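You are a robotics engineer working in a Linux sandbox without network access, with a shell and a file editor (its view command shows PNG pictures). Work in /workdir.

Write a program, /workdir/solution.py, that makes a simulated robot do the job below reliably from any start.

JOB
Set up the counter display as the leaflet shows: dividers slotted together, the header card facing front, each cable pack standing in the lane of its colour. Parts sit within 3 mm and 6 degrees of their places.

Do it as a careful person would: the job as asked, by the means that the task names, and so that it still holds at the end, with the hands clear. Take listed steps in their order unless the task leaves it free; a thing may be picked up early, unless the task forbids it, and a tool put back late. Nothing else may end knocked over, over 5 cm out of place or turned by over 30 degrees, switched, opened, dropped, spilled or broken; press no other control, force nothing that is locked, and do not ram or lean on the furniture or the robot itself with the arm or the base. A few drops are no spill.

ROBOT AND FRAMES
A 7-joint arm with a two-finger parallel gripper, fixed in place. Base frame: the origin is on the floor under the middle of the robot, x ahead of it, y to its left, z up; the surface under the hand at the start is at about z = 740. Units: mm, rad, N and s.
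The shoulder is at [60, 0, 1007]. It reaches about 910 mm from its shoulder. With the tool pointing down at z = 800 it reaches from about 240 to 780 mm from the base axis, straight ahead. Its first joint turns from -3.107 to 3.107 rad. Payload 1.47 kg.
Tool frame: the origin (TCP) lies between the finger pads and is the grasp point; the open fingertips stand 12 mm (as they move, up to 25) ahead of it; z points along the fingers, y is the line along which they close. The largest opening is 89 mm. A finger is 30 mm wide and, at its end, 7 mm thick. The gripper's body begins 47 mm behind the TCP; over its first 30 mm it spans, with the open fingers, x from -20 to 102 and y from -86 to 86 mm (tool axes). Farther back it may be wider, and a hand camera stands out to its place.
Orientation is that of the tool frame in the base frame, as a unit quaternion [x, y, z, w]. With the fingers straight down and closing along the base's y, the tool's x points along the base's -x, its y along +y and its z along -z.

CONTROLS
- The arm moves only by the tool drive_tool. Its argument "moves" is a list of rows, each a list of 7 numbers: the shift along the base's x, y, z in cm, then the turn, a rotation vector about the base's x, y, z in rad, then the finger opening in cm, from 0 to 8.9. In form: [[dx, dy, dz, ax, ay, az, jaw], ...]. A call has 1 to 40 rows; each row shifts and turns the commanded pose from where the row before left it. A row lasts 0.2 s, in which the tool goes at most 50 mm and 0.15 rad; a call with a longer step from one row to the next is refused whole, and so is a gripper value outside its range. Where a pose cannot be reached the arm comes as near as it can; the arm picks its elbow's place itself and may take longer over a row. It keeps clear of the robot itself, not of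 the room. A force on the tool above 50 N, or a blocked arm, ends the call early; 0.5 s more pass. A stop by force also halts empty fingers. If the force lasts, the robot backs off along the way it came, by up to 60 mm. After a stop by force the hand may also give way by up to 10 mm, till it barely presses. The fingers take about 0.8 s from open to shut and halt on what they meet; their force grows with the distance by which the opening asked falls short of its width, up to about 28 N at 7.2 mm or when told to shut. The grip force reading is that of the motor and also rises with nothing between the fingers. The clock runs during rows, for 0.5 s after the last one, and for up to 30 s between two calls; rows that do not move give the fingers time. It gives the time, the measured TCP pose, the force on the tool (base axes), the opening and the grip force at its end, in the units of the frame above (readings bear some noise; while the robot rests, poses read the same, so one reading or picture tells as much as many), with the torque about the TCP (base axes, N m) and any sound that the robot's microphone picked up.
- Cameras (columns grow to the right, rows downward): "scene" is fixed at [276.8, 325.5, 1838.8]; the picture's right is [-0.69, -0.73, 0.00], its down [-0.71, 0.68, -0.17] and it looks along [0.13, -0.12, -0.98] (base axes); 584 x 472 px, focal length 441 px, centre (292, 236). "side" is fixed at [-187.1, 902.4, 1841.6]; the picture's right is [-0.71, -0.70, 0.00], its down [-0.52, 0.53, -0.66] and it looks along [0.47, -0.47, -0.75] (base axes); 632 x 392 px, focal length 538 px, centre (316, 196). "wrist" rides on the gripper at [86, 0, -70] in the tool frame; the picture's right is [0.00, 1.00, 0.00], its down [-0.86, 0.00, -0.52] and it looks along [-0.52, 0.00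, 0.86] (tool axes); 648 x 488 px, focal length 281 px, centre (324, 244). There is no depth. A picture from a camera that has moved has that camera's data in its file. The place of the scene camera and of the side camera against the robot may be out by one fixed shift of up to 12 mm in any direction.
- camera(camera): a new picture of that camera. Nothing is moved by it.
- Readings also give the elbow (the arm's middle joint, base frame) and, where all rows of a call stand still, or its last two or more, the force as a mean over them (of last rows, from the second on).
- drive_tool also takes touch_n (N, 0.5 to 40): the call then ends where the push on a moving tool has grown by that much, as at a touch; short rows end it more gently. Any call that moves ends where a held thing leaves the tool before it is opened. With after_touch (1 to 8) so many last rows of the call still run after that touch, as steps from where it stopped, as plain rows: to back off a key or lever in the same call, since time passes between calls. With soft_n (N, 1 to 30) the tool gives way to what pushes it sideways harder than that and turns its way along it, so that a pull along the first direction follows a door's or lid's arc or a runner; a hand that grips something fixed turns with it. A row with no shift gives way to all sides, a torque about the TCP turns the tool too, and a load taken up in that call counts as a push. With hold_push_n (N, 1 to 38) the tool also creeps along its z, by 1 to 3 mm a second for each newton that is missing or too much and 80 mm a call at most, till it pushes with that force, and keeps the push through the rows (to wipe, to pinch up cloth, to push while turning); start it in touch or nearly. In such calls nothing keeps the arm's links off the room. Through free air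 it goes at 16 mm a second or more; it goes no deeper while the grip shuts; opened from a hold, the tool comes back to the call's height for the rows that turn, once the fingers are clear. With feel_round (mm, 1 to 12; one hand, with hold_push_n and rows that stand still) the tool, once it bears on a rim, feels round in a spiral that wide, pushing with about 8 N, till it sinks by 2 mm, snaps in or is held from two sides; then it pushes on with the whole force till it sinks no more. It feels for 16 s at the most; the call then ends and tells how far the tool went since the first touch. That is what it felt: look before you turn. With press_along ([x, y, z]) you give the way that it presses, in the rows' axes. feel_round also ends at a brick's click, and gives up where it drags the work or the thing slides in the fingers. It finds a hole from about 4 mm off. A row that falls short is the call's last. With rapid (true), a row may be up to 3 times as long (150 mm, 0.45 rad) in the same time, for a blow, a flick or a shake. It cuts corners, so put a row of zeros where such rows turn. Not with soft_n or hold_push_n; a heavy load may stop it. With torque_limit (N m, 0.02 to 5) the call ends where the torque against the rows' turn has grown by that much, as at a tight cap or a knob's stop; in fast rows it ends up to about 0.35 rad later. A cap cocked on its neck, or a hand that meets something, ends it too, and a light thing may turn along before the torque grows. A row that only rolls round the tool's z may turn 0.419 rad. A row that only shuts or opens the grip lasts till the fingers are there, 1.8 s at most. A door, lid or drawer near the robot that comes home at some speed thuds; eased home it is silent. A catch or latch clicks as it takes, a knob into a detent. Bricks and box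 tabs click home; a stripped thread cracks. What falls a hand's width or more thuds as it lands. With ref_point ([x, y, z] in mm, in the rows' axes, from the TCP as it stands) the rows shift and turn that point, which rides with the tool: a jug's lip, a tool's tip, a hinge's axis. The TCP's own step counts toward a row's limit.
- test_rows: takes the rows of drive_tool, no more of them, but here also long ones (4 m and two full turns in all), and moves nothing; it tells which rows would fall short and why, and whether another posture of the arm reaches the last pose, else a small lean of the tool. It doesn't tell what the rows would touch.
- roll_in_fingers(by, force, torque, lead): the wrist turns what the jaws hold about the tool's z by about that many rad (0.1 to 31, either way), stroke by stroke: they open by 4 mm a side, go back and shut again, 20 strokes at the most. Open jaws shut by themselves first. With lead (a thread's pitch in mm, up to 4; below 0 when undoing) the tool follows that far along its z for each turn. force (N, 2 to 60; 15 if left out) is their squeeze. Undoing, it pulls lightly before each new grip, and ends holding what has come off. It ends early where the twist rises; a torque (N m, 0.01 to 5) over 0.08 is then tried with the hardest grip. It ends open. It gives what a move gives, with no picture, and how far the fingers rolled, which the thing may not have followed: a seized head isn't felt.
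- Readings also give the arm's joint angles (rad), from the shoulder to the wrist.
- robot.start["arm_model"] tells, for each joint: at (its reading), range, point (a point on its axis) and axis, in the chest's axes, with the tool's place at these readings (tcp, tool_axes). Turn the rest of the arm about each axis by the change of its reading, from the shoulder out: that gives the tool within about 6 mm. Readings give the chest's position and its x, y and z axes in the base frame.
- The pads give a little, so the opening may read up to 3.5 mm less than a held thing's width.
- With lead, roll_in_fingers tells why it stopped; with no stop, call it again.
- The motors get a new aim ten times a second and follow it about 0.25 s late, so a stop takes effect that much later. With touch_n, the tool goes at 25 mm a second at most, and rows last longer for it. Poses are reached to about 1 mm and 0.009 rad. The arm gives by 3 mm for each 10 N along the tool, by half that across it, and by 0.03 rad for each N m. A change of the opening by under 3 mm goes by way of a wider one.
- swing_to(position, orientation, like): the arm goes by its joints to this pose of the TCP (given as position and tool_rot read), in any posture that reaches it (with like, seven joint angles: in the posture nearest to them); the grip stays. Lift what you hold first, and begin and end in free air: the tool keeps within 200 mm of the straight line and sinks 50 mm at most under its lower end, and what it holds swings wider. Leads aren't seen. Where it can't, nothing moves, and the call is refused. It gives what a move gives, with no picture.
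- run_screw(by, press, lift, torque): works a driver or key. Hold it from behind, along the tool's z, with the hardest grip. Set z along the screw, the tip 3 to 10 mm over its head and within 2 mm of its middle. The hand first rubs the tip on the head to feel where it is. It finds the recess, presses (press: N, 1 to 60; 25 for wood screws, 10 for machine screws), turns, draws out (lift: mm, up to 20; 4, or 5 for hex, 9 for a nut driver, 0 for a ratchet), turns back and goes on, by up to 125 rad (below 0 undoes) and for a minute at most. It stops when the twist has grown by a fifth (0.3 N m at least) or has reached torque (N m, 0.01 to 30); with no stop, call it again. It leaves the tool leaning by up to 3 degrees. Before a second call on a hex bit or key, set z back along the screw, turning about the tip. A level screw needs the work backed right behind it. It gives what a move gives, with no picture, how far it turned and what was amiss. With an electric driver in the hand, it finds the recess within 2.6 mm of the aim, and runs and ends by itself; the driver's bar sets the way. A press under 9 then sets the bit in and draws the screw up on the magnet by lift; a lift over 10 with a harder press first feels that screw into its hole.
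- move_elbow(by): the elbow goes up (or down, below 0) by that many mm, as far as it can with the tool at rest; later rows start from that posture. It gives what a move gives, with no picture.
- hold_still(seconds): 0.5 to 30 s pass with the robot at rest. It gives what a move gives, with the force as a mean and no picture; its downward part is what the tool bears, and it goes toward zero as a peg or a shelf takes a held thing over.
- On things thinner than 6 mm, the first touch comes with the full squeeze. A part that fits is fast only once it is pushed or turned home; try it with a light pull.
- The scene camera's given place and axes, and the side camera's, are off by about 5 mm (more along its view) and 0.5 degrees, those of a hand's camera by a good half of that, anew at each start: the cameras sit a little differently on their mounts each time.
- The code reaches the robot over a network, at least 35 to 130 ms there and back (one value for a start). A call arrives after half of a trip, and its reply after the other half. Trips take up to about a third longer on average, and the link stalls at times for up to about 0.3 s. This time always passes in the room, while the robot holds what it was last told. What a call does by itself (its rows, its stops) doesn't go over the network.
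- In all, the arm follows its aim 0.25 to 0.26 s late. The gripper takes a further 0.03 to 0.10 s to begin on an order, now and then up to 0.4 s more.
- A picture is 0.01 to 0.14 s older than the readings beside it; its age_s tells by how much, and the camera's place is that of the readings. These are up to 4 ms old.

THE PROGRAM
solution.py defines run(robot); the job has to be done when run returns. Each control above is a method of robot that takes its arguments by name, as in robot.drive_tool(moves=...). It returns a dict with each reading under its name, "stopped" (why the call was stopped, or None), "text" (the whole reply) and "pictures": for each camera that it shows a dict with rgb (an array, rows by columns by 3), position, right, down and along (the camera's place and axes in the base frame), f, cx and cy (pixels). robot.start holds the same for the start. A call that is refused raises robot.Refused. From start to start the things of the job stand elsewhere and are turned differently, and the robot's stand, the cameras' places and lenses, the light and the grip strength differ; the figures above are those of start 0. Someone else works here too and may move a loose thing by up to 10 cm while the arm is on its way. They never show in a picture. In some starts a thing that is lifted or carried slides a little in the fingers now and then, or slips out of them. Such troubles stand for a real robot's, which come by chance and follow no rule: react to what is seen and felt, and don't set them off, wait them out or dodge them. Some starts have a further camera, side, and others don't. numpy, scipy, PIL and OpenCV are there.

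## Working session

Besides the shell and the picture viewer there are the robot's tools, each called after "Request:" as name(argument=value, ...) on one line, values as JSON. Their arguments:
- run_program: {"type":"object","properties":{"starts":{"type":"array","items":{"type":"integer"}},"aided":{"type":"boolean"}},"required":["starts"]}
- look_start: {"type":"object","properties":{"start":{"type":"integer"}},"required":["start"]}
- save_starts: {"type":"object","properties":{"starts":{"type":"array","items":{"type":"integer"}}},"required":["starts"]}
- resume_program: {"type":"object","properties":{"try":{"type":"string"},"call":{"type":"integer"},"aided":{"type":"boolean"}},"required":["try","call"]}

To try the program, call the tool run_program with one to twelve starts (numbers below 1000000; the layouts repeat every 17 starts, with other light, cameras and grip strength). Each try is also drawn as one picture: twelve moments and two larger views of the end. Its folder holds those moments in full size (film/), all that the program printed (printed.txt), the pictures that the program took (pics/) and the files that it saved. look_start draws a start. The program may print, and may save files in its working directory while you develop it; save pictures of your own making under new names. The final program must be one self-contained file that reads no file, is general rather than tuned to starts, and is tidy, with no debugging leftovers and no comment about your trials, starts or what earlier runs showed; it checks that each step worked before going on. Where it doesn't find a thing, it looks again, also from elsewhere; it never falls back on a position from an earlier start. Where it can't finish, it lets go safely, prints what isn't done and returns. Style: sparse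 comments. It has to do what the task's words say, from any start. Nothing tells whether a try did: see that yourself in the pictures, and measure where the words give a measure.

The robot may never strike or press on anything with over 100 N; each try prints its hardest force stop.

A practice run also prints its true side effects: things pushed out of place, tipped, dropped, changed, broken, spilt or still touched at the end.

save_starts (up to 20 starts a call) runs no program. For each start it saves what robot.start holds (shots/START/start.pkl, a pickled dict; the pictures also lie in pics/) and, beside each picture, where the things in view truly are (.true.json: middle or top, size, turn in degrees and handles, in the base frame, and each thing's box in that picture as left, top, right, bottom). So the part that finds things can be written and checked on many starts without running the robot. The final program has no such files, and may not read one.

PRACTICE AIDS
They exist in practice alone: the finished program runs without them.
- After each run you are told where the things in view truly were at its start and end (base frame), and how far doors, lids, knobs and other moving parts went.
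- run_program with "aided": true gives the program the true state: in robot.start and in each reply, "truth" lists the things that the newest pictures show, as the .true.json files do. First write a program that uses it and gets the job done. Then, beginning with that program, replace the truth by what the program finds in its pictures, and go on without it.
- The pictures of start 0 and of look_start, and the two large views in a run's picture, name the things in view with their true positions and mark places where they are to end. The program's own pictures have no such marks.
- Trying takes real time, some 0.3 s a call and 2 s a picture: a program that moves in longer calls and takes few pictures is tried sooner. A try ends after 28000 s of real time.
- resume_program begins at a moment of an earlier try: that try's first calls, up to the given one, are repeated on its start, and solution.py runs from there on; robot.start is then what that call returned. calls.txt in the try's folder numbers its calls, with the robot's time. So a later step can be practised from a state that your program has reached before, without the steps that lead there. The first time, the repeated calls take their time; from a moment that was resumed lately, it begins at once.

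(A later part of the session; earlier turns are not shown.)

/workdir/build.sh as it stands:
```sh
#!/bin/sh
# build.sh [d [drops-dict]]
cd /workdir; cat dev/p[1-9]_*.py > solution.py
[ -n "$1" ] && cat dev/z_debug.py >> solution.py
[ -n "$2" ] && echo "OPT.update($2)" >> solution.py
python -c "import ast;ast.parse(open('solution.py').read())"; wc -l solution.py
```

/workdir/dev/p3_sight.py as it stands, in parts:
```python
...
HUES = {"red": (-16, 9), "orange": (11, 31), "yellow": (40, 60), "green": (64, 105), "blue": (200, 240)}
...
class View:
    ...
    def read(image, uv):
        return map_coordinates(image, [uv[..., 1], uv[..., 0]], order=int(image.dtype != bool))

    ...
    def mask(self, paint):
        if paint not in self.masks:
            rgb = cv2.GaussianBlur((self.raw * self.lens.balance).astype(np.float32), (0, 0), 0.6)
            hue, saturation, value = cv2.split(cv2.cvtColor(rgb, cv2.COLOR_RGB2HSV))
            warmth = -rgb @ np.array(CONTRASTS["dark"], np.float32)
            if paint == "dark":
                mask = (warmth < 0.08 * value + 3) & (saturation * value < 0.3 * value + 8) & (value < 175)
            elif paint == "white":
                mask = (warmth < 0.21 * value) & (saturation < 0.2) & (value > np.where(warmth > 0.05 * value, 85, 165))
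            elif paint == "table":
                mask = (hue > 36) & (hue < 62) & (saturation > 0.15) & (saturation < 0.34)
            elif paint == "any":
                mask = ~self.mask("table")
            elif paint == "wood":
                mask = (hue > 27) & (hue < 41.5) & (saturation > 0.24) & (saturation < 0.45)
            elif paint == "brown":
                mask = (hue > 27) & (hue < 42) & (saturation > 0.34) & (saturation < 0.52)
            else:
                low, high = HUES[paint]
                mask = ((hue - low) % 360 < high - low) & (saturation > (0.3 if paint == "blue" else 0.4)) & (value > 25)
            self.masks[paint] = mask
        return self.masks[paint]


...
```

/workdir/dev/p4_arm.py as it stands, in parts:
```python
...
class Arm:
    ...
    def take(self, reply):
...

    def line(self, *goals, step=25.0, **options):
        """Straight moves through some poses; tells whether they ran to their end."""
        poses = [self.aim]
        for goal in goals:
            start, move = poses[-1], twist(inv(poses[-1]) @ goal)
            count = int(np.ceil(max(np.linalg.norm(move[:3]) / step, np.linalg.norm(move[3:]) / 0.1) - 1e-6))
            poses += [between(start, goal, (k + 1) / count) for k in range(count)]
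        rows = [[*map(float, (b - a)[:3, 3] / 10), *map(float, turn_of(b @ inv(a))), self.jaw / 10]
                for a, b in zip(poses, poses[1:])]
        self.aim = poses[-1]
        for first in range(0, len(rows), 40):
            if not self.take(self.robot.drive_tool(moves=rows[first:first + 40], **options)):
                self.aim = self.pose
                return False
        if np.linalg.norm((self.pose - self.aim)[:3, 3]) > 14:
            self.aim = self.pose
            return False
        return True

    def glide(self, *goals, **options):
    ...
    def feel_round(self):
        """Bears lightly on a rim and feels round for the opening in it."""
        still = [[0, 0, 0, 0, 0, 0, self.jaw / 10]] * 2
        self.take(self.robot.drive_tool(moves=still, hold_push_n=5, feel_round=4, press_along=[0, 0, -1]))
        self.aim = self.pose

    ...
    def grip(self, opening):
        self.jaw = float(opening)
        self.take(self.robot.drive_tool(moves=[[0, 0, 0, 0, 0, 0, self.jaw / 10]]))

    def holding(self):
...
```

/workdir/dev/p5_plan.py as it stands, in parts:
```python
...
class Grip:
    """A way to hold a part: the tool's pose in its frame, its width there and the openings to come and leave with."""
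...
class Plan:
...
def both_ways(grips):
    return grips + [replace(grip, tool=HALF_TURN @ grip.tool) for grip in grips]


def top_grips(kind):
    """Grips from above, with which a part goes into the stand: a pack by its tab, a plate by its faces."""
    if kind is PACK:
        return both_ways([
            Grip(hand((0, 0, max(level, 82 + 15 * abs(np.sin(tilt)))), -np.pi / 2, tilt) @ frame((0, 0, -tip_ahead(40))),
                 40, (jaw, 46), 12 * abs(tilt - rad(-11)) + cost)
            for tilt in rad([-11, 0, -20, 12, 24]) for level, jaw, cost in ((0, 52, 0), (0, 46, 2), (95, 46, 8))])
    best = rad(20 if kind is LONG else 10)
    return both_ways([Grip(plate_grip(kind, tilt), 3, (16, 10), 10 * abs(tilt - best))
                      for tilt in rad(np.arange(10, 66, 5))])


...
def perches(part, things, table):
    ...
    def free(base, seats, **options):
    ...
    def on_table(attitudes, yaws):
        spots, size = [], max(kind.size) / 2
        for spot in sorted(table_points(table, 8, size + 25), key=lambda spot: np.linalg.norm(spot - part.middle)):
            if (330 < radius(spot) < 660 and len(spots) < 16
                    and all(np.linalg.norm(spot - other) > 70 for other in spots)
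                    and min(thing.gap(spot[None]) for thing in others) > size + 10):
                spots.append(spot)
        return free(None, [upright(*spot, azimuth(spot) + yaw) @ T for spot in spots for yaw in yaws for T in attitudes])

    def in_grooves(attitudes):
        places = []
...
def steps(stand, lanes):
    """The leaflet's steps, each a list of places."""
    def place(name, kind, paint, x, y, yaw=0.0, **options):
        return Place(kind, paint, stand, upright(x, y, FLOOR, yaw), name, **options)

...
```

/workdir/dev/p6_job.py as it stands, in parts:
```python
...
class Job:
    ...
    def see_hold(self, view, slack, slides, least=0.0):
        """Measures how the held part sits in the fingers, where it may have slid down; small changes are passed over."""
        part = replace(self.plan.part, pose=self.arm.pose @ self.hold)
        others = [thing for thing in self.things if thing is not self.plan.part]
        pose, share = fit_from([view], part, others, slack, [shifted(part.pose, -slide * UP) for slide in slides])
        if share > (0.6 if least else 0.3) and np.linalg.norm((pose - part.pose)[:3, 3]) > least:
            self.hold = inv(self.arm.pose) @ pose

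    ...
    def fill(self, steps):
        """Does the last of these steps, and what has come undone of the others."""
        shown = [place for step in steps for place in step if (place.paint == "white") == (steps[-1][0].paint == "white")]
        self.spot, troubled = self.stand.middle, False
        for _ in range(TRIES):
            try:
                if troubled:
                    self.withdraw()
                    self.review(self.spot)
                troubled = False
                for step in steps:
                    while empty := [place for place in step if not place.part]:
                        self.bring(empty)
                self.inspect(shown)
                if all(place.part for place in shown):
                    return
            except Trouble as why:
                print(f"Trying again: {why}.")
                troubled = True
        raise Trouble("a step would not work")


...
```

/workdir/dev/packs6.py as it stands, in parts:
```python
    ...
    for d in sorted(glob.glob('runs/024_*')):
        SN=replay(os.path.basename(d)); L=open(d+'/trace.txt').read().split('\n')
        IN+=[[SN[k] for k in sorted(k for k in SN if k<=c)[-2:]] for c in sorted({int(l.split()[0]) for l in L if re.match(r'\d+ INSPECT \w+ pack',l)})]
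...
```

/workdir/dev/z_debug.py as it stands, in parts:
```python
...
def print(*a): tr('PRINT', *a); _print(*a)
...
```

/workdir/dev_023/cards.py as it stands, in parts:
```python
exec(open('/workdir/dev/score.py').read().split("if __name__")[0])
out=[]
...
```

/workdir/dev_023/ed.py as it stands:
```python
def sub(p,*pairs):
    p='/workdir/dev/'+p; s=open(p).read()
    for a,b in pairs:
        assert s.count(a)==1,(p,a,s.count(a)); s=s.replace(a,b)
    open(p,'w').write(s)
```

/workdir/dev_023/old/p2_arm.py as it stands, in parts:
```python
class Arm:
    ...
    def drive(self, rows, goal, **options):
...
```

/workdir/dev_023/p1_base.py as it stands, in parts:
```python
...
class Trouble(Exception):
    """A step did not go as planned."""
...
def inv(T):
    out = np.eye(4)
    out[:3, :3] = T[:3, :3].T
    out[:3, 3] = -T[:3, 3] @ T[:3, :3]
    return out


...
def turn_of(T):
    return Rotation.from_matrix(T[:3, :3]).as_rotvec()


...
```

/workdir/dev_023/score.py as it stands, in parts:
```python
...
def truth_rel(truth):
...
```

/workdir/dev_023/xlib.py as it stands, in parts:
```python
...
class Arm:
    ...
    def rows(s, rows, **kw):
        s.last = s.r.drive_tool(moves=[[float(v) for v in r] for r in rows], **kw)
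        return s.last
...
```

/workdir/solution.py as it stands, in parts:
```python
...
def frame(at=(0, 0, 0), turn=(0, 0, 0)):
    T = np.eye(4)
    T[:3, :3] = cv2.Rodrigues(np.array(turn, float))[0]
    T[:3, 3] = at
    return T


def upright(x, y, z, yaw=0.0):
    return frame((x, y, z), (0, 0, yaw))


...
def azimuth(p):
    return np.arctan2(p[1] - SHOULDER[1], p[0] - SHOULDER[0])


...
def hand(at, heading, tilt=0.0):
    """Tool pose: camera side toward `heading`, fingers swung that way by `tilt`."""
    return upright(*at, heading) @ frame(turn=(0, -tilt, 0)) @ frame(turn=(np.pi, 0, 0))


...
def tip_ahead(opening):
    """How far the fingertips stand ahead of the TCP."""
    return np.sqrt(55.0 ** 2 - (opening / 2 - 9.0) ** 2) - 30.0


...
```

```bash
cd /workdir && python - <<'E'
exec(open('dev/ed.py').read())
sub('p3_sight.py',('''                low, high = HUES[paint]
                mask = ((hue - low) % 360 < high - low) & (saturation > (0.3 if paint == "blue" else 0.4)) & (value > 25)
''','''                (low, high), least = HUES[paint], 0.3 if paint == "blue" else 0.4
                mask = ((hue - low) % 360 < high - low) & (saturation > least) & (value > 25)
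'''))
sub('p5_plan.py',('''        return both_ways([
            Grip(hand((0, 0, max(level, 82 + 15 * abs(np.sin(tilt)))), -np.pi / 2, tilt) @ frame((0, 0, -tip_ahead(40))),
''','''        back = frame((0, 0, -tip_ahead(40)))
        return both_ways([
            Grip(hand((0, 0, max(level, 82 + 15 * abs(np.sin(tilt)))), -np.pi / 2, tilt) @ back,
'''),
('''        return free(None, [upright(*spot, azimuth(spot) + yaw) @ T for spot in spots for yaw in yaws for T in attitudes])
''','''        return free(None, [upright(*spot, azimuth(spot) + yaw) @ T
                           for spot, yaw, T in itertools.product(spots, yaws, attitudes)])
'''))
sub('p6_job.py',('''"""Measures how the held part sits in the fingers, where it may have slid down; small changes are passed over."""''','''"""Measures how the part sits in the fingers, where it may have slid down; small changes are passed over."""'''),
('''        shown = [place for step in steps for place in step if (place.paint == "white") == (steps[-1][0].paint == "white")]
''','''        dividers = steps[-1][0].paint == "white"
        shown = [place for step in steps for place in step if (place.paint == "white") == dividers]
'''))
E
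./build.sh; awk 'length>120' solution.py
```

```text
1683 solution.py
```

Request:
run_program(starts=[198,199,200,201,202,203,204,193,194,189,190,191])

```text
start 198: the program ran to its end; ended at 950 s after 568 calls; force stops 0; side effects: none; picture: runs/026_start198/film.png
truly, at the start (base frame, mm): display stand middle [542.0, 288.0, 769.0], turned -118.0 degrees; long divider middle [610.0, 580.0, 770.0], turned -90.0 degrees; short divider middle [560.0, 640.0, 770.0], turned -90.0 degrees; short divider middle [560.0, 520.0, 770.0], turned -90.0 degrees; short divider middle [660.0, 580.0, 770.0], turned -90.0 degrees; header card middle [679.0, 0.0, 831.0], turned -90.0 degrees; red cable pack middle [554.0, 36.0, 791.0], turned -101.0 degrees; red cable pack middle [483.0, -54.0, 791.0], turned -83.0 degrees; yellow cable pack middle [472.0, 103.0, 791.0], turned -77.0 degrees; yellow cable pack middle [554.0, -108.0, 791.0], turned -96.0 degrees; blue cable pack middle [456.0, -122.0, 791.0], turned -73.0 degrees; blue cable pack middle [558.0, 99.0, 791.0], turned 6.0 degrees; orange cable pack middle [620.0, 39.0, 791.0], turned -85.0 degrees; orange cable pack middle [497.0, 21.0, 791.0], turned -76.0 degrees
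truly, at the end (base frame, mm): display stand middle [543.0, 286.0, 769.0], turned -118.0 degrees; long divider middle [539.0, 288.0, 770.0], turned -118.0 degrees; short divider middle [539.0, 288.0, 770.0], turned 152.0 degrees; short divider middle [511.0, 235.0, 770.0], turned 152.0 degrees; short divider middle [567.0, 342.0, 770.0], turned 152.0 degrees; header card middle [581.0, 265.0, 831.0], turned -118.0 degrees; red cable pack middle [562.0, 378.0, 795.0], turned 62.0 degrees; red cable pack middle [601.0, 358.0, 795.0], turned -118.0 degrees; yellow cable pack middle [534.0, 326.0, 795.0], turned 62.0 degrees; yellow cable pack middle [572.0, 305.0, 795.0], turned 62.0 degrees; blue cable pack middle [504.0, 274.0, 795.0], turned -117.0 degrees; blue cable pack middle [545.0, 251.0, 795.0], turned -118.0 degrees; orange cable pack middle [516.0, 199.0, 795.0], turned 61.0 degrees; orange cable pack middle [476.0, 219.0, 795.0], turned -118.0 degrees; leaflet middle [923.0, 373.0, 873.0], turned -90.0 degrees
Trying again: the part slipped out.
Trying again: the part slipped out.
The display is set up.

start 199: the program ran to its end; ended at 804 s after 493 calls; force stops 0; side effects: none; picture: runs/026_start199/film.png
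truly, at the start (base frame, mm): display stand middle [219.0, 534.0, 769.0], turned -143.0 degrees; long divider middle [127.0, 735.0, 770.0], turned -45.0 degrees; short divider middle [49.0, 742.0, 770.0], turned -45.0 degrees; short divider middle [134.0, 658.0, 770.0], turned -45.0 degrees; short divider middle [163.0, 771.0, 770.0], turned -45.0 degrees; header card middle [586.0, 374.0, 831.0], turned -45.0 degrees; red cable pack middle [330.0, 272.0, 791.0], turned -24.0 degrees; red cable pack middle [432.0, 275.0, 791.0], turned -40.0 degrees; yellow cable pack middle [353.0, 424.0, 791.0], turned -23.0 degrees; yellow cable pack middle [546.0, 118.0, 791.0], turned -47.0 degrees; blue cable pack middle [455.0, 119.0, 791.0], turned -31.0 degrees; blue cable pack middle [417.0, 357.0, 791.0], turned -28.0 degrees; orange cable pack middle [539.0, 254.0, 791.0], turned -18.0 degrees; orange cable pack middle [365.0, 194.0, 791.0], turned -50.0 degrees
truly, at the end (base frame, mm): display stand middle [221.0, 534.0, 769.0], turned -143.0 degrees; long divider middle [218.0, 538.0, 770.0], turned -143.0 degrees; short divider middle [266.0, 574.0, 770.0], turned -52.0 degrees; short divider middle [170.0, 501.0, 770.0], turned -53.0 degrees; short divider middle [218.0, 537.0, 770.0], turned -53.0 degrees; header card middle [248.0, 500.0, 831.0], turned -143.0 degrees; red cable pack middle [303.0, 575.0, 795.0], turned -143.0 degrees; red cable pack middle [277.0, 610.0, 795.0], turned 38.0 degrees; yellow cable pack middle [229.0, 574.0, 795.0], turned 37.0 degrees; yellow cable pack middle [254.0, 537.0, 795.0], turned -142.0 degrees; blue cable pack middle [208.0, 500.0, 795.0], turned -144.0 degrees; blue cable pack middle [181.0, 536.0, 795.0],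 turned -143.0 degrees; orange cable pack middle [159.0, 466.0, 795.0], turned -143.0 degrees; orange cable pack middle [134.0, 500.0, 795.0], turned 37.0 degrees; leaflet middle [425.0, 791.0, 873.0], turned -32.0 degrees
The display is set up.

start 200: the program ran to its end; ended at 804 s after 499 calls; force stops 0; side effects: none; picture: runs/026_start200/film.png
truly, at the start (base frame, mm): display stand middle [432.0, 202.0, 769.0], turned 68.0 degrees; long divider middle [510.0, 480.0, 770.0], turned -90.0 degrees; short divider middle [460.0, 540.0, 770.0], turned -90.0 degrees; short divider middle [460.0, 420.0, 770.0], turned -90.0 degrees; short divider middle [560.0, 480.0, 770.0], turned -90.0 degrees; header card middle [579.0, -100.0, 831.0], turned -90.0 degrees; red cable pack middle [433.0, -97.0, 791.0], turned -110.0 degrees; red cable pack middle [344.0, -124.0, 791.0], turned -97.0 degrees; yellow cable pack middle [385.0, 1.0, 791.0], turned -89.0 degrees; yellow cable pack middle [504.0, -265.0, 791.0], turned -59.0 degrees; blue cable pack middle [327.0, -224.0, 791.0], turned -50.0 degrees; blue cable pack middle [445.0, 10.0, 791.0], turned 21.0 degrees; orange cable pack middle [518.0, -126.0, 791.0], turned -95.0 degrees; orange cable pack middle [290.0, -53.0, 791.0], turned -75.0 degrees
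truly, at the end (base frame, mm): display stand middle [430.0, 204.0, 769.0], turned 68.0 degrees; long divider middle [434.0, 203.0, 770.0], turned -112.0 degrees; short divider middle [412.0, 147.0, 770.0], turned 158.0 degrees; short divider middle [434.0, 203.0, 770.0], turned 158.0 degrees; short divider middle [456.0, 258.0, 770.0], turned 158.0 degrees; header card middle [389.0, 221.0, 831.0], turned 68.0 degrees; red cable pack middle [382.0, 127.0, 795.0], turned -112.0 degrees; red cable pack middle [422.0, 111.0, 795.0], turned -111.0 degrees; yellow cable pack middle [444.0, 166.0, 795.0], turned -112.0 degrees; yellow cable pack middle [403.0, 183.0, 795.0], turned 67.0 degrees; blue cable pack middle [425.0, 240.0, 795.0], turned 67.0 degrees; blue cable pack middle [468.0, 222.0, 795.0], turned -112.0 degrees; orange cable pack middle [448.0, 295.0, 795.0], turned -112.0 degrees; orange cable pack middle [489.0, 277.0, 795.0], turned -112.0 degrees; leaflet middle [790.0, 353.0, 873.0], turned -100.0 degrees
The display is set up.

start 201: the program ran to its end; ended at 853 s after 514 calls; force stops 0; side effects: none; picture: runs/026_start201/film.png
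truly, at the start (base frame, mm): display stand middle [485.0, 250.0, 769.0], turned -86.0 degrees; long divider middle [510.0, 530.0, 770.0], turned -90.0 degrees; short divider middle [460.0, 590.0, 770.0], turned -90.0 degrees; short divider middle [460.0, 470.0, 770.0], turned -90.0 degrees; short divider middle [560.0, 530.0, 770.0], turned -90.0 degrees; header card middle [579.0, -50.0, 831.0], turned -90.0 degrees; red cable pack middle [527.0, 15.0, 791.0], turned -101.0 degrees; red cable pack middle [380.0, -75.0, 791.0], turned -75.0 degrees; yellow cable pack middle [335.0, 42.0, 791.0], turned -121.0 degrees; yellow cable pack middle [404.0, -187.0, 791.0], turned -58.0 degrees; blue cable pack middle [293.0, -158.0, 791.0], turned -56.0 degrees; blue cable pack middle [443.0, 67.0, 791.0], turned -161.0 degrees; orange cable pack middle [451.0, -95.0, 791.0], turned -93.0 degrees; orange cable pack middle [316.0, -30.0, 791.0], turned -87.0 degrees
truly, at the end (base frame, mm): display stand middle [487.0, 250.0, 769.0], turned -87.0 degrees; long divider middle [483.0, 249.0, 770.0], turned -87.0 degrees; short divider middle [486.0, 190.0, 770.0], turned -177.0 degrees; short divider middle [483.0, 250.0, 770.0], turned -177.0 degrees; short divider middle [479.0, 309.0, 770.0], turned -177.0 degrees; header card middle [531.0, 252.0, 831.0], turned -87.0 degrees; red cable pack middle [457.0, 337.0, 795.0], turned 93.0 degrees; red cable pack middle [500.0, 341.0, 795.0], turned -86.0 degrees; yellow cable pack middle [461.0, 279.0, 795.0], turned 93.0 degrees; yellow cable pack middle [504.0, 280.0, 795.0], turned -87.0 degrees; blue cable pack middle [462.0, 219.0, 795.0], turned 93.0 degrees; blue cable pack middle [507.0, 221.0, 795.0], turned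 -87.0 degrees; orange cable pack middle [466.0, 159.0, 795.0], turned 93.0 degrees; orange cable pack middle [511.0, 160.0, 795.0], turned 93.0 degrees; leaflet middle [779.0, 442.0, 873.0], turned -96.0 degrees
Trying again: the part slipped out.
The display is set up.

start 202: the program ran to its end; ended at 843 s after 509 calls; force stops 0; side effects: none; picture: runs/026_start202/film.png
truly, at the start (base frame, mm): display stand middle [275.0, 475.0, 769.0], turned -75.0 degrees; long divider middle [127.0, 735.0, 770.0], turned -45.0 degrees; short divider middle [50.0, 742.0, 770.0], turned -45.0 degrees; short divider middle [134.0, 658.0, 770.0], turned -45.0 degrees; short divider middle [163.0, 771.0, 770.0], turned -45.0 degrees; header card middle [586.0, 374.0, 831.0], turned -45.0 degrees; red cable pack middle [467.0, 267.0, 791.0], turned -36.0 degrees; red cable pack middle [430.0, 159.0, 791.0], turned -36.0 degrees; yellow cable pack middle [371.0, 299.0, 791.0], turned -39.0 degrees; yellow cable pack middle [554.0, 242.0, 791.0], turned -102.0 degrees; blue cable pack middle [533.0, 85.0, 791.0], turned -62.0 degrees; blue cable pack middle [400.0, 354.0, 791.0], turned -44.0 degrees; orange cable pack middle [507.0, 358.0, 791.0], turned 140.0 degrees; orange cable pack middle [359.0, 190.0, 791.0], turned -49.0 degrees
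truly, at the end (base frame, mm): display stand middle [277.0, 473.0, 769.0], turned -75.0 degrees; long divider middle [274.0, 472.0, 770.0], turned -75.0 degrees; short divider middle [274.0, 472.0, 770.0], turned -165.0 degrees; short divider middle [289.0, 414.0, 770.0], turned -165.0 degrees; short divider middle [258.0, 530.0, 770.0], turned -165.0 degrees; header card middle [321.0, 485.0, 831.0], turned -75.0 degrees; red cable pack middle [229.0, 552.0, 795.0], turned -75.0 degrees; red cable pack middle [272.0, 564.0, 795.0], turned -76.0 degrees; yellow cable pack middle [243.0, 495.0, 795.0], turned 105.0 degrees; yellow cable pack middle [286.0, 506.0, 795.0], turned -75.0 degrees; blue cable pack middle [302.0, 449.0, 795.0], turned -75.0 degrees; blue cable pack middle [259.0, 438.0, 795.0], turned 105.0 degrees; orange cable pack middle [274.0, 379.0, 795.0], turned -76.0 degrees; orange cable pack middle [317.0, 390.0, 795.0], turned -75.0 degrees; leaflet middle [432.0, 793.0, 873.0], turned -52.0 degrees
The display is set up.

start 203: the program ran to its end; ended at 853 s after 488 calls; force stops 0; side effects: none; picture: runs/026_start203/film.png
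truly, at the start (base frame, mm): display stand middle [321.0, 513.0, 769.0], turned -56.0 degrees; long divider middle [127.0, 735.0, 770.0], turned -45.0 degrees; short divider middle [50.0, 742.0, 770.0], turned -45.0 degrees; short divider middle [134.0, 658.0, 770.0], turned -45.0 degrees; short divider middle [163.0, 771.0, 770.0], turned -45.0 degrees; header card middle [586.0, 374.0, 831.0], turned -45.0 degrees; red cable pack middle [541.0, 316.0, 791.0], turned -43.0 degrees; red cable pack middle [406.0, 254.0, 791.0], turned 162.0 degrees; yellow cable pack middle [279.0, 288.0, 791.0], turned -58.0 degrees; yellow cable pack middle [573.0, 176.0, 791.0], turned -49.0 degrees; blue cable pack middle [520.0, 108.0, 791.0], turned -34.0 degrees; blue cable pack middle [425.0, 359.0, 791.0], turned -158.0 degrees; orange cable pack middle [608.0, 264.0, 791.0], turned 89.0 degrees; orange cable pack middle [334.0, 212.0, 791.0], turned -51.0 degrees; leaflet middle [378.0, 735.0, 873.0], turned -46.0 degrees
truly, at the end (base frame, mm): display stand middle [323.0, 514.0, 769.0], turned -57.0 degrees; long divider middle [319.0, 512.0, 770.0], turned -57.0 degrees; short divider middle [319.0, 511.0, 770.0], turned -146.0 degrees; short divider middle [286.0, 562.0, 770.0], turned -147.0 degrees; short divider middle [352.0, 461.0, 770.0], turned -146.0 degrees; header card middle [358.0, 537.0, 831.0], turned -57.0 degrees; red cable pack middle [252.0, 576.0, 795.0], turned 123.0 degrees; red cable pack middle [287.0, 599.0, 795.0], turned 124.0 degrees; yellow cable pack middle [284.0, 526.0, 795.0], turned -57.0 degrees; yellow cable pack middle [321.0, 550.0, 795.0], turned -56.0 degrees; blue cable pack middle [316.0, 474.0, 795.0], turned -56.0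 degrees; blue cable pack middle [353.0, 498.0, 795.0], turned 124.0 degrees; orange cable pack middle [387.0, 448.0, 795.0], turned 124.0 degrees; orange cable pack middle [350.0, 424.0, 795.0], turned 123.0 degrees; leaflet middle [378.0, 735.0, 873.0], turned -46.0 degrees
The display is set up.

start 204: the program ran to its end; ended at 825 s after 465 calls; force stops 0; side effects: none; picture: runs/026_start204/film.png
truly, at the start (base frame, mm): display stand middle [491.0, 271.0, 769.0], turned -85.0 degrees; long divider middle [510.0, 580.0, 770.0], turned -90.0 degrees; short divider middle [460.0, 640.0, 770.0], turned -90.0 degrees; short divider middle [460.0, 520.0, 770.0], turned -90.0 degrees; short divider middle [560.0, 580.0, 770.0], turned -90.0 degrees; header card middle [579.0, 0.0, 831.0], turned -90.0 degrees; red cable pack middle [317.0, 21.0, 791.0], turned -164.0 degrees; red cable pack middle [353.0, -83.0, 791.0], turned -96.0 degrees; yellow cable pack middle [404.0, 91.0, 791.0], turned -85.0 degrees; yellow cable pack middle [511.0, -160.0, 791.0], turned -63.0 degrees; blue cable pack middle [429.0, -54.0, 791.0], turned -71.0 degrees; blue cable pack middle [330.0, 174.0, 791.0], turned -80.0 degrees; orange cable pack middle [511.0, 29.0, 791.0], turned -105.0 degrees; orange cable pack middle [283.0, 94.0, 791.0], turned -98.0 degrees
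truly, at the end (base frame, mm): display stand middle [494.0, 272.0, 769.0], turned -85.0 degrees; long divider middle [490.0, 272.0, 770.0], turned -85.0 degrees; short divider middle [491.0, 271.0, 770.0], turned -174.0 degrees; short divider middle [496.0, 212.0, 770.0], turned -175.0 degrees; short divider middle [484.0, 331.0, 770.0], turned -174.0 degrees; header card middle [538.0, 275.0, 831.0], turned -84.0 degrees; red cable pack middle [460.0, 358.0, 795.0], turned 96.0 degrees; red cable pack middle [503.0, 363.0, 795.0], turned 96.0 degrees; yellow cable pack middle [465.0, 299.0, 795.0], turned -84.0 degrees; yellow cable pack middle [508.0, 304.0, 795.0], turned -85.0 degrees; blue cable pack middle [515.0, 244.0, 795.0], turned -84.0 degrees; blue cable pack middle [472.0, 240.0, 795.0], turned 95.0 degrees; orange cable pack middle [521.0, 183.0, 795.0], turned -84.0 degrees; orange cable pack middle [476.0, 180.0, 795.0], turned 95.0 degrees
The display is set up.

start 193: the program ran to its end; ended at 920 s after 536 calls; force stops 0; side effects: none; picture: runs/026_start193/film.png
truly, at the start (base frame, mm): display stand middle [314.0, 501.0, 769.0], turned -27.0 degrees; long divider middle [163.0, 771.0, 770.0], turned -45.0 degrees; short divider middle [85.0, 778.0, 770.0], turned -45.0 degrees; short divider middle [170.0, 693.0, 770.0], turned -45.0 degrees; short divider middle [198.0, 806.0, 770.0], turned -45.0 degrees; header card middle [622.0, 409.0, 831.0], turned -45.0 degrees; red cable pack middle [431.0, 346.0, 791.0], turned -55.0 degrees; red cable pack middle [510.0, 278.0, 791.0], turned -29.0 degrees; yellow cable pack middle [293.0, 339.0, 791.0], turned -39.0 degrees; yellow cable pack middle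 [583.0, 239.0, 791.0], turned -38.0 degrees; blue cable pack middle [575.0, 148.0, 791.0], turned -133.0 degrees; blue cable pack middle [525.0, 415.0, 791.0], turned -72.0 degrees; orange cable pack middle [595.0, 308.0, 791.0], turned -40.0 degrees; orange cable pack middle [422.0, 251.0, 791.0], turned -26.0 degrees
truly, at the end (base frame, mm): display stand middle [315.0, 503.0, 769.0], turned -27.0 degrees; long divider middle [313.0, 500.0, 770.0], turned -27.0 degrees; short divider middle [366.0, 472.0, 770.0], turned -117.0 degrees; short divider middle [313.0, 500.0, 770.0], turned -117.0 degrees; short divider middle [260.0, 527.0, 770.0], turned -117.0 degrees; header card middle [334.0, 542.0, 831.0], turned -27.0 degrees; red cable pack middle [222.0, 522.0, 795.0], turned -28.0 degrees; red cable pack middle [244.0, 560.0, 795.0], turned -27.0 degrees; yellow cable pack middle [276.0, 493.0, 795.0], turned 153.0 degrees; yellow cable pack middle [297.0, 533.0, 795.0], turned -27.0 degrees; blue cable pack middle [351.0, 505.0, 795.0], turned -26.0 degrees; blue cable pack middle [330.0, 466.0, 795.0], turned -27.0 degrees; orange cable pack middle [384.0, 439.0, 795.0], turned -27.0 degrees; orange cable pack middle [404.0, 477.0, 795.0], turned -27.0 degrees
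The display is set up.

start 194: the program ran to its end; ended at 950 s after 542 calls; force stops 0; side effects: none; picture: runs/026_start194/film.png
truly, at the start (base frame, mm): display stand middle [452.0, 158.0, 769.0], turned -65.0 degrees; long divider middle [510.0, 430.0, 770.0], turned -90.0 degrees; short divider middle [460.0, 490.0, 770.0], turned -90.0 degrees; short divider middle [460.0, 370.0, 770.0], turned -90.0 degrees; short divider middle [560.0, 430.0, 770.0], turned -90.0 degrees; header card middle [579.0, -150.0, 831.0], turned -90.0 degrees; red cable pack middle [520.0, -164.0, 791.0], turned -105.0 degrees; red cable pack middle [318.0, -162.0, 791.0], turned -97.0 degrees; yellow cable pack middle [379.0, -75.0, 791.0], turned -11.0 degrees; yellow cable pack middle [530.0, -304.0, 791.0], turned -76.0 degrees; blue cable pack middle [304.0, -289.0, 791.0], turned 36.0 degrees; blue cable pack middle [516.0, -67.0, 791.0], turned -80.0 degrees; orange cable pack middle [430.0, -197.0, 791.0], turned -39.0 degrees; orange cable pack middle [289.0, -80.0, 791.0], turned -85.0 degrees
truly, at the end (base frame, mm): display stand middle [452.0, 158.0, 769.0], turned -64.0 degrees; long divider middle [448.0, 157.0, 770.0], turned 116.0 degrees; short divider middle [448.0, 156.0, 770.0], turned -154.0 degrees; short divider middle [422.0, 211.0, 770.0], turned -154.0 degrees; short divider middle [474.0, 102.0, 770.0], turned -154.0 degrees; header card middle [493.0, 178.0, 831.0], turned -64.0 degrees; red cable pack middle [429.0, 247.0, 795.0], turned 115.0 degrees; red cable pack middle [389.0, 228.0, 795.0], turned 115.0 degrees; yellow cable pack middle [416.0, 174.0, 795.0], turned 115.0 degrees; yellow cable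 pack middle [456.0, 193.0, 795.0], turned -64.0 degrees; blue cable pack middle [442.0, 119.0, 795.0], turned 116.0 degrees; blue cable pack middle [480.0, 140.0, 795.0], turned -64.0 degrees; orange cable pack middle [507.0, 84.0, 795.0], turned -65.0 degrees; orange cable pack middle [466.0, 65.0, 795.0], turned 114.0 degrees; leaflet middle [799.0, 280.0, 873.0], turned -76.0 degrees
Trying again: the part slipped out.
The display is set up.

start 189: the program ran to its end; ended at 807 s after 478 calls; force stops 0; side effects: none; picture: runs/026_start189/film.png
truly, at the start (base frame, mm): display stand middle [444.0, 258.0, 769.0], turned -97.0 degrees; long divider middle [510.0, 530.0, 770.0], turned -90.0 degrees; short divider middle [460.0, 590.0, 770.0], turned -90.0 degrees; short divider middle [460.0, 470.0, 770.0], turned -90.0 degrees; short divider middle [560.0, 530.0, 770.0], turned -90.0 degrees; header card middle [579.0, -50.0, 831.0], turned -90.0 degrees; red cable pack middle [447.0, -12.0, 791.0], turned -97.0 degrees; red cable pack middle [364.0, -17.0, 791.0], turned -44.0 degrees; yellow cable pack middle [406.0, 59.0, 791.0], turned -79.0 degrees; yellow cable pack middle [467.0, -122.0, 791.0], turned -75.0 degrees; blue cable pack middle [307.0, -187.0, 791.0], turned -51.0 degrees; blue cable pack middle [483.0, 88.0, 791.0], turned -86.0 degrees; orange cable pack middle [505.0, -30.0, 791.0], turned -89.0 degrees; orange cable pack middle [294.0, -32.0, 791.0], turned -72.0 degrees
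truly, at the end (base frame, mm): display stand middle [447.0, 259.0, 769.0], turned -97.0 degrees; long divider middle [442.0, 259.0, 770.0], turned -97.0 degrees; short divider middle [436.0, 199.0, 770.0], turned 173.0 degrees; short divider middle [442.0, 259.0, 770.0], turned 173.0 degrees; short divider middle [450.0, 319.0, 770.0], turned 173.0 degrees; header card middle [491.0, 253.0, 831.0], turned -97.0 degrees; red cable pack middle [430.0, 351.0, 795.0], turned 84.0 degrees; red cable pack middle [475.0, 346.0, 795.0], turned 83.0 degrees; yellow cable pack middle [425.0, 292.0, 795.0], turned 84.0 degrees; yellow cable pack middle [468.0, 287.0, 795.0], turned -97.0 degrees; blue cable pack middle [460.0, 227.0, 795.0], turned -97.0 degrees; blue cable pack middle [417.0, 231.0, 795.0], turned 83.0 degrees; orange cable pack middle [453.0, 168.0, 795.0], turned 83.0 degrees; orange cable pack middle [410.0, 173.0, 795.0], turned 83.0 degrees
The display is set up.

start 190: the program ran to its end; ended at 778 s after 476 calls; force stops 0; side effects: none; picture: runs/026_start190/film.png
truly, at the start (base frame, mm): display stand middle [220.0, 467.0, 769.0], turned -47.0 degrees; long divider middle [57.0, 735.0, 770.0], turned -45.0 degrees; short divider middle [-21.0, 742.0, 770.0], turned -45.0 degrees; short divider middle [64.0, 658.0, 770.0], turned -45.0 degrees; short divider middle [92.0, 771.0, 770.0], turned -45.0 degrees; header card middle [515.0, 374.0, 831.0], turned -45.0 degrees; red cable pack middle [389.0, 274.0, 791.0], turned -42.0 degrees; red cable pack middle [317.0, 184.0, 791.0], turned -54.0 degrees; yellow cable pack middle [224.0, 290.0, 791.0], turned -50.0 degrees; yellow cable pack middle [458.0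, 121.0, 791.0], turned -47.0 degrees; blue cable pack middle [399.0, 67.0, 791.0], turned -27.0 degrees; blue cable pack middle [396.0, 401.0, 791.0], turned -56.0 degrees; orange cable pack middle [467.0, 255.0, 791.0], turned -58.0 degrees; orange cable pack middle [343.0, 235.0, 791.0], turned -56.0 degrees
truly, at the end (base frame, mm): display stand middle [221.0, 469.0, 769.0], turned -47.0 degrees; long divider middle [218.0, 467.0, 770.0], turned -47.0 degrees; short divider middle [218.0, 466.0, 770.0], turned -137.0 degrees; short divider middle [258.0, 422.0, 770.0], turned -137.0 degrees; short divider middle [178.0, 510.0, 770.0], turned -137.0 degrees; header card middle [254.0, 499.0, 831.0], turned -47.0 degrees; red cable pack middle [140.0, 517.0, 795.0], turned 133.0 degrees; red cable pack middle [173.0, 547.0, 795.0], turned 132.0 degrees; yellow cable pack middle [181.0, 473.0, 795.0], turned -48.0 degrees; yellow cable pack middle [214.0, 502.0, 795.0], turned -47.0 degrees; blue cable pack middle [254.0, 458.0, 795.0], turned -47.0 degrees; blue cable pack middle [222.0, 429.0, 795.0], turned 132.0 degrees; orange cable pack middle [294.0, 415.0, 795.0], turned 132.0 degrees; orange cable pack middle [263.0, 384.0, 795.0], turned 133.0 degrees
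The display is set up.

start 191: the program ran to its end; ended at 811 s after 488 calls; force stops 0; side effects: none; picture: runs/026_start191/film.png
truly, at the start (base frame, mm): display stand middle [308.0, 522.0, 769.0], turned -151.0 degrees; long divider middle [127.0, 735.0, 770.0], turned -45.0 degrees; short divider middle [50.0, 742.0, 770.0], turned -45.0 degrees; short divider middle [134.0, 658.0, 770.0], turned -45.0 degrees; short divider middle [163.0, 771.0, 770.0], turned -45.0 degrees; header card middle [586.0, 374.0, 831.0], turned -45.0 degrees; red cable pack middle [425.0, 342.0, 791.0], turned 52.0 degrees; red cable pack middle [431.0, 168.0, 791.0], turned -47.0 degrees; yellow cable pack middle [369.0, 294.0, 791.0], turned -4.0 degrees; yellow cable pack middle [581.0, 162.0, 791.0], turned -12.0 degrees; blue cable pack middle [489.0, 80.0, 791.0], turned 103.0 degrees; blue cable pack middle [454.0, 432.0, 791.0], turned 170.0 degrees; orange cable pack middle [550.0, 287.0, 791.0], turned -57.0 degrees; orange cable pack middle [301.0, 231.0, 791.0], turned -41.0 degrees
truly, at the end (base frame, mm): display stand middle [309.0, 521.0, 769.0], turned -151.0 degrees; long divider middle [307.0, 525.0, 770.0], turned -152.0 degrees; short divider middle [307.0, 525.0, 770.0], turned -61.0 degrees; short divider middle [254.0, 496.0, 770.0], turned -62.0 degrees; short divider middle [360.0, 554.0, 770.0], turned -61.0 degrees; header card middle [329.0, 484.0, 831.0], turned -151.0 degrees; red cable pack middle [397.0, 550.0, 795.0], turned 29.0 degrees; red cable pack middle [376.0, 588.0, 795.0], turned 29.0 degrees; yellow cable pack middle [322.0, 560.0, 795.0], turned -151.0 degrees; yellow cable pack middle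 [343.0, 520.0, 795.0], turned -152.0 degrees; blue cable pack middle [270.0, 530.0, 795.0], turned -151.0 degrees; blue cable pack middle [291.0, 493.0, 795.0], turned 29.0 degrees; orange cable pack middle [238.0, 464.0, 795.0], turned 28.0 degrees; orange cable pack middle [217.0, 502.0, 795.0], turned 29.0 degrees; leaflet middle [490.0, 823.0, 873.0], turned -54.0 degrees
The display is set up.
```

```bash
cd /workdir && cat > /tmp/e026.txt <<'E'
198 543 286 -118 539 288 -118 539 288 152 511 235 152 567 342 152 581 265 -118 562 378 62 601 358 -118 534 326 62 572 305 62 504 274 -117 545 251 -118 516 199 61 476 219 -118
199 221 534 -143 218 538 -143 266 574 -52 170 501 -53 218 537 -53 248 500 -143 303 575 -143 277 610 38 229 574 37 254 537 -142 208 500 -144 181 536 -143 159 466 -143 134 500 37
200 430 204 68 434 203 -112 412 147 158 434 203 158 456 258 158 389 221 68 382 127 -112 422 111 -111 444 166 -112 403 183 67 425 240 67 468 222 -112 448 295 -112 489 277 -112
201 487 250 -87 483 249 -87 486 190 -177 483 250 -177 479 309 -177 531 252 -87 457 337 93 500 341 -86 461 279 93 504 280 -87 462 219 93 507 221 -87 466 159 93 511 160 93
202 277 473 -75 274 472 -75 274 472 -165 289 414 -165 258 530 -165 321 485 -75 229 552 -75 272 564 -76 243 495 105 286 506 -75 302 449 -75 259 438 105 274 379 -76 317 390 -75
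203 323 514 -57 319 512 -57 319 511 -146 286 562 -147 352 461 -146 358 537 -57 252 576 123 287 599 124 284 526 -57 321 550 -56 316 474 -56 353 498 124 387 448 124 350 424 123
204 494 272 -85 490 272 -85 491 271 -174 496 212 -175 484 331 -174 538 275 -84 460 358 96 503 363 96 465 299 -84 508 304 -85 515 244 -84 472 240 95 521 183 -84 476 180 95
193 315 503 -27 313 500 -27 366 472 -117 313 500 -117 260 527 -117 334 542 -27 222 522 -28 244 560 -27 276 493 153 297 533 -27 351 505 -26 330 466 -27 384 439 -27 404 477 -27
194 452 158 -64 448 157 116 448 156 -154 422 211 -154 474 102 -154 493 178 -64 429 247 115 389 228 115 416 174 115 456 193 -64 442 119 116 480 140 -64 507 84 -65 466 65 114
189 447 259 -97 442 259 -97 436 199 173 442 259 173 450 319 173 491 253 -97 430 351 84 475 346 83 425 292 84 468 287 -97 460 227 -97 417 231 83 453 168 83 410 173 83
190 221 469 -47 218 467 -47 218 466 -137 258 422 -137 178 510 -137 254 499 -47 140 517 133 173 547 132 181 473 -48 214 502 -47 254 458 -47 222 429 132 294 415 132 263 384 133
191 309 521 -151 307 525 -152 307 525 -61 254 496 -62 360 554 -61 329 484 -151 397 550 29 376 588 29 322 560 -151 343 520 -152 270 530 -151 291 493 29 238 464 28 217 502 29
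E
python dev/endscore.py < /tmp/e026.txt; mkdir -p dev_026; cp dev/p[1-6]_*.py dev_026/; cp solution.py dev_026/solution_026.txt
```

```text
198 plates 0.9 packs [0.1 0.7 1.  0.8 2.4 0.8 0.6 1.3] raw max 3.0 yaw 1.0 card 0.0 distinct True
199 plates 1.1 packs [0.4 0.7 0.8 1.9 1.9 0.9 1.1 0.9] raw max 1.9 yaw 1.3 card 0.0 distinct True
200 plates 0.6 packs [1.8 0.9 1.  0.5 1.2 2.4 1.  1.5] raw max 2.7 yaw 1.2 card 0.0 distinct True
201 plates 0.7 packs [1.6 0.5 1.9 1.1 0.9 0.6 0.6 1.5] raw max 1.7 yaw 0.8 card 0.0 distinct True
202 plates 0.8 packs [1.3 0.8 1.6 1.3 0.6 1.2 1.5 1.2] raw max 1.3 yaw 0.9 card 0.0 distinct True
203 plates 2.0 packs [1.2 1.4 1.5 1.4 1.2 1.  0.3 0.1] raw max 2.6 yaw 0.9 card 0.0 distinct True
204 plates 0.9 packs [0.9 0.7 0.5 1.5 0.5 1.2 1.  0.6] raw max 1.5 yaw 0.7 card 1.0 distinct True
193 plates 1.3 packs [1.2 1.1 0.7 0.8 1.4 0.5 1.1 1.4] raw max 1.6 yaw 1.2 card 0.0 distinct True
194 plates 1.1 packs [0.2 0.4 0.6 0.9 1.1 1.4 0.9 1.6] raw max 2.2 yaw 1.7 card 0.0 distinct True
189 plates 0.7 packs [1.5 0.2 0.8 0.7 1.  0.9 1.2 0.7] raw max 2.2 yaw 0.8 card 0.0 distinct True
190 plates 0.9 packs [1.  0.3 0.6 1.1 1.1 0.2 1.2 1.1] raw max 1.6 yaw 0.6 card 0.0 distinct True
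191 plates 1.9 packs [1.3 1.  1.4 0.7 0.2 1.7 1.6 1. ] raw max 2.6 yaw 0.7 card 0.0 distinct True
```

View /workdir/runs/026_start198/film.png

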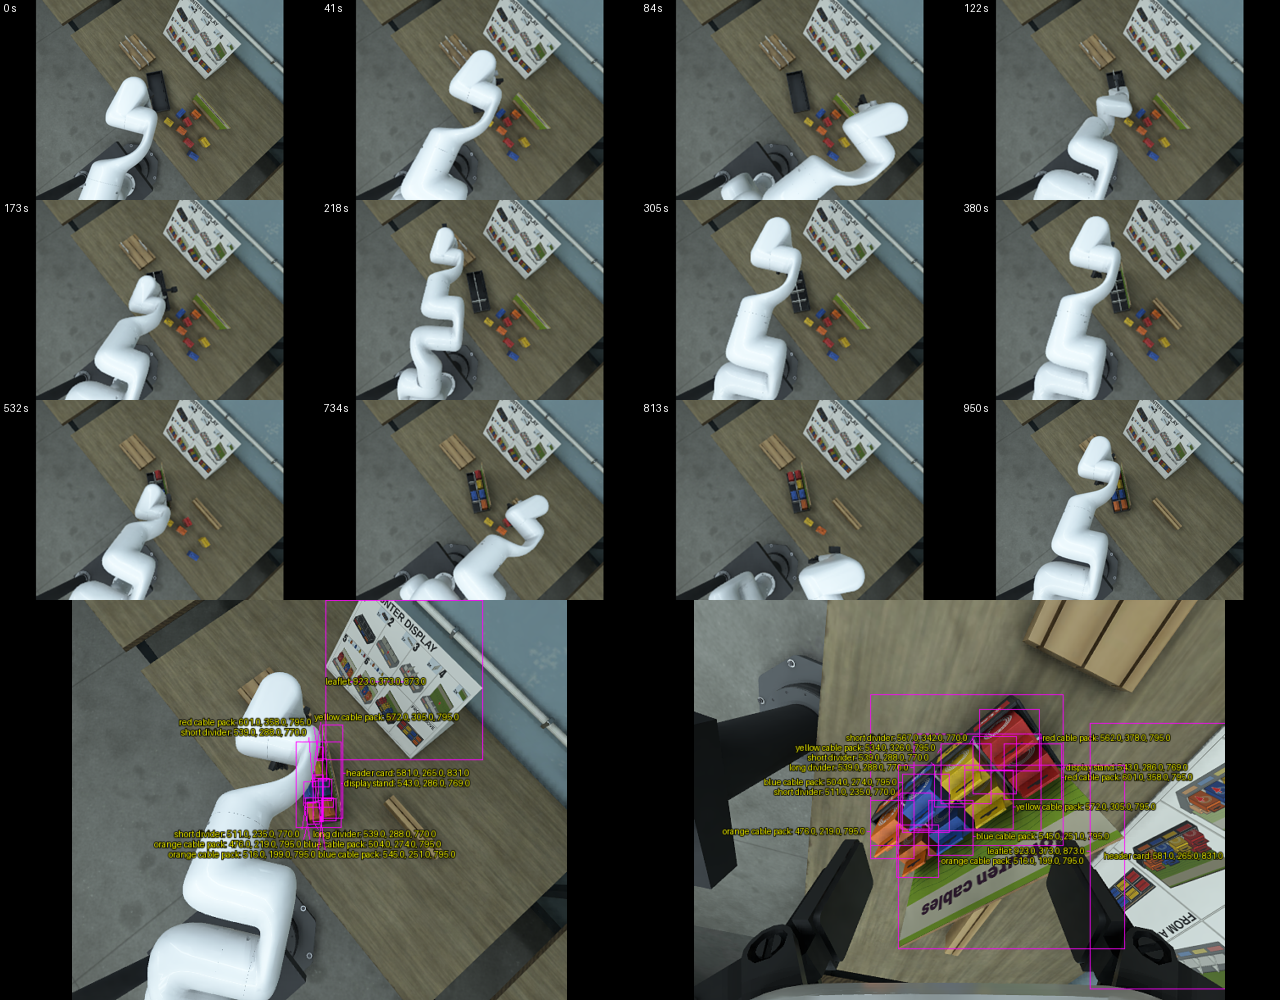

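```bash
cd /workdir && sed -n 200,206p runs/026_start198/calls.txt | cut -c1-250; grep -l "slipped" runs/*/printed.txt | tr '\n' ' ' | sed 's/runs\///g; s/\/printed.txt//g'; echo; grep -n "left the" runs/026_start198/calls.txt | cut -c1-250; cat dev/score.py dev/packs3.py
```

```text
200 290.9 s drive_tool
201 291.6 s drive_tool
202 292.6 s drive_tool
203 293.3 s drive_tool
204 295.1 s drive_tool
205 296.3 s drive_tool
206 298.1 s drive_tool
014_start33 014_start37 015_start40 015_start52 015_start55 015_start56 015_start58 015_start59 015_start62 015_start63 015_start64 015_start65 016_start68 016_start69 016_start70 016_start71 016_start72 016_start73 016_start74 016_start75 016_start79 016_start80 017_start85 017_start86 017_start87 017_start88 017_start89 017_start90 017_start91 017_start92 017_start93 017_start95 017_start96 017_start97 018_start102 018_start103 018_start104 018_start105 018_start106 018_start107 018_start108 018_start109 018_start110 018_start111 018_start112 018_start113 019_start119 019_start120 019_start121 019_start122 019_start123 019_start124 019_start125 019_start126 019_start127 019_start128 019_start132 019_start133 022_start146 022_start147 022_start148 022_start149 023_start155 023_start159 023_start161 024_start164 024_start165 024_start168 024_start175 025_start178 025_start180 025_start182 025_start183 025_start184 025_start185 025_start186 025_start188 026_start194 026_start198 026_start201 
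exec(open('/workdir/dev/replay.py').read())
def truth_rel(truth):
    st=[t for t in truth if t['name']=='display stand'][0]; S=upright(*st['centre'][:2],TABLE,rad(st['yaw'])); out=[]
    for t in truth:
        if t['name'] in KINDS and t is not st:
            p=apply(inv(S),t['centre'])
            if abs(p[0])<130 and abs(p[1])<60:
                k=KINDS[t['name']][0]
                goal={LONG:(0,MIDLINE,30),SHORT:(round(p[0]/60)*60,MIDLINE,30),CARD:(0,CARD_SLOT,91.5),PACK:(round((p[0]-30)/60)*60+30,ROWS[int(p[1]<-4)],55)}[k]
                out.append((t['name'][:6],goal,p-goal,np.degrees(wrap(rad(t['yaw']-st['yaw']),np.pi/2)),t['tilt']))
    return out
if __name__=='__main__':
  for d in sys.argv[1:]:
    SN=replay(d); print(d)
    for n,g,e,y,t in truth_rel(SN[max(SN)]['truth']): print(' ',n,g[:2],e.round(1),round(y,1),t)
exec(open('/workdir/dev/replay.py').read())
np.set_printoptions(precision=1)
def pose(r): return frame(r['position'],Rotation.from_quat(r['tool_rot']).as_rotvec())
rows=[]
for d in sys.argv[2:]:
    if not os.path.exists(d+'/mini.pkl'): continue
    M=pickle.load(open(d+'/mini.pkl','rb'))
    for i,m in enumerate(M[:-3]):
        if m['plan'] and 'pack' in m['plan'][0] and m['hold'] is not None and M[i+1]['hold'] is None and m['r']['grip_width']>35:
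            goal=m['plan'][1]; hold=m['hold']
            def tru(q):
                t=min([t for t in q['r']['truth'] if 'pack' in t['name']],key=lambda t:np.linalg.norm(np.subtract(t['centre'][:2],goal[:2,3])))
                p=apply(inv(goal),t['centre']); return np.array([p[0],p[1],wrap(t['yaw']-np.degrees(turn_of(goal)[2]),180),t['tilt'],p[2]-51])
            def bel(q): e=deg6(inv(goal@PACK.pivot)@pose(q['r'])@hold@PACK.pivot); return e[[0,1,5,2]]
            if np.abs(bel(m)).max()>8: continue
            st=[t for t in m['r']['truth'] if 'stand' in t['name']][0]; S=upright(*st['centre'][:2],TABLE,rad(st['yaw']))
            se=deg6(inv(S@inv(m['stand'])@goal)@goal)[[0,1,5]]
            if np.abs(se).max()>6: continue
            s=np.sign((inv(hold))[1,0]); sg=np.array([-s,-s,1,1,1])  # camera side = -y
            rows.append(dict(d=d[-3:],i=m['i'],var=m['plan'][4],se=se*sg[:3],b0=bel(M[i-1])*sg[:4],b1=bel(m)*sg[:4],b2=bel(M[i+1])*sg[:4],t0=tru(M[i-1])*sg,t1=tru(m)*sg,t2=tru(M[i+1])*sg,t3=tru(M[i+3])*sg,F=np.array(m['r']['contact_force'])@goal[:3,:3]))
A={k:np.array([r[k] for r in rows]) for k in rows[0]}
def st(n,x): print(n.ljust(28),x.mean(0).round(2).tolist(),x.std(0).round(2).tolist())
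print(len(rows))
st('goal vs true place',A['se']); st('belief at 32',A['b0']); st('belief at touch',A['b1']); st('true-belief at 32',A['t0'][:,[0,1,2,4]]-A['b0']); st('true-belief at touch',A['t1'][:,[0,1,2,4]]-A['b1']); st('open',A['t2']-A['t1']); st('tool at open',A['b2']-A['b1']); st('leave',A['t3']-A['t2']); st('end vs goal',A['t3']); st('end vs place',A['t3'][:,:3]+A['se'])
if sys.argv[1]=='v':
  for r in rows: print(r['d'],r['i'],*(' '.join(f'{v:4.1f}' for v in r[k][:n])+' |' for k,n in (('se',2),('b1',3),('t1',4),('t2',4),('t3',3))))
```

```bash
cd /workdir && python - <<'E'
exec(open('dev/ed.py').read())
sub('p4_arm.py',
('''    def line(self, *goals, step=25.0, **options):
''','''    def drive(self, rows, **options):
        moves = [[*map(float, row), self.jaw / 10] for row in rows]
        try:
            return self.take(self.robot.drive_tool(moves=moves, **options))
        except self.robot.Refused as why:
            self.aim = self.pose
            raise Trouble(f"a move was refused ({why})") from why

    def line(self, *goals, step=25.0, **options):
'''),
('''        rows = [[*map(float, (b - a)[:3, 3] / 10), *map(float, turn_of(b @ inv(a))), self.jaw / 10]
                for a, b in zip(poses, poses[1:])]
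        self.aim = poses[-1]
        for first in range(0, len(rows), 40):
            if not self.take(self.robot.drive_tool(moves=rows[first:first + 40], **options)):
                self.aim = self.pose
                return False
        if np.linalg.norm((self.pose - self.aim)[:3, 3]) > 14:
            self.aim = self.pose
            return False
        return True
''','''        rows = [[*(b - a)[:3, 3] / 10, *turn_of(b @ inv(a))] for a, b in zip(poses, poses[1:])]
        went = all(self.drive(rows[first:first + 40], **options) for first in range(0, len(rows), 40))
        there = went and np.linalg.norm((self.pose - poses[-1])[:3, 3]) < 14
        self.aim = poses[-1] if there else self.pose
        return there
'''),
('''        still = [[0, 0, 0, 0, 0, 0, self.jaw / 10]] * 2
        self.take(self.robot.drive_tool(moves=still, hold_push_n=5, feel_round=4, press_along=[0, 0, -1]))
''','''        self.drive(np.zeros((2, 6)), hold_push_n=5, feel_round=4, press_along=[0, 0, -1])
'''),
('''        self.take(self.robot.drive_tool(moves=[[0, 0, 0, 0, 0, 0, self.jaw / 10]]))
''','''        self.drive(np.zeros((1, 6)))
'''))
E
cat > dev/score2.py <<'E'
"""score2.py runs/..: end truth (aided, mini.pkl) and events"""
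exec(open('/workdir/dev/score.py').read().split("if __name__")[0])
import re
for d in sys.argv[1:]:
    M=pickle.load(open(d+'/mini.pkl','rb')); T=[m['r']['truth'] for m in M if m['r'].get('truth')]
    R=truth_rel(max(T[-4:],key=len)); P=[np.linalg.norm(e) for n,g,e,y,t in R if g[2]==55]; Q=[np.linalg.norm(e) for n,g,e,y,t in R if g[2]!=55]
    ev=[]; cur=''
    for l in open(d+'/trace.txt'):
        if ' PLAN ' in l: cur=l.split('| ')[1].split()[0]+('*' if 'aside' in l else '')
        if 'PRINT' in l and 'set up' not in l: ev.append(l.split()[0]+':'+cur+':'+l.split('PRINT ')[1].replace('Trying again: the ','').strip()[:28])
        if 'INSPECT' in l and 'False' in l: ev.append(l.split()[0]+':reopen '+l.split('INSPECT ')[1][:12])
    n=len(re.findall('CATCH',open(d+'/trace.txt').read()))
    print(d[-3:],len(R),'plates %.1f packs %.1f'%(max(Q,default=0),max(P,default=0)),'yaw %.0f tilt %d'%(max(abs(r[3]) for r in R),max(r[4] for r in R)),'catch',n,'calls',len(M),*ev)
E
./build.sh d "cap=1300,wall=2400"
```

```text
1797 solution.py
```

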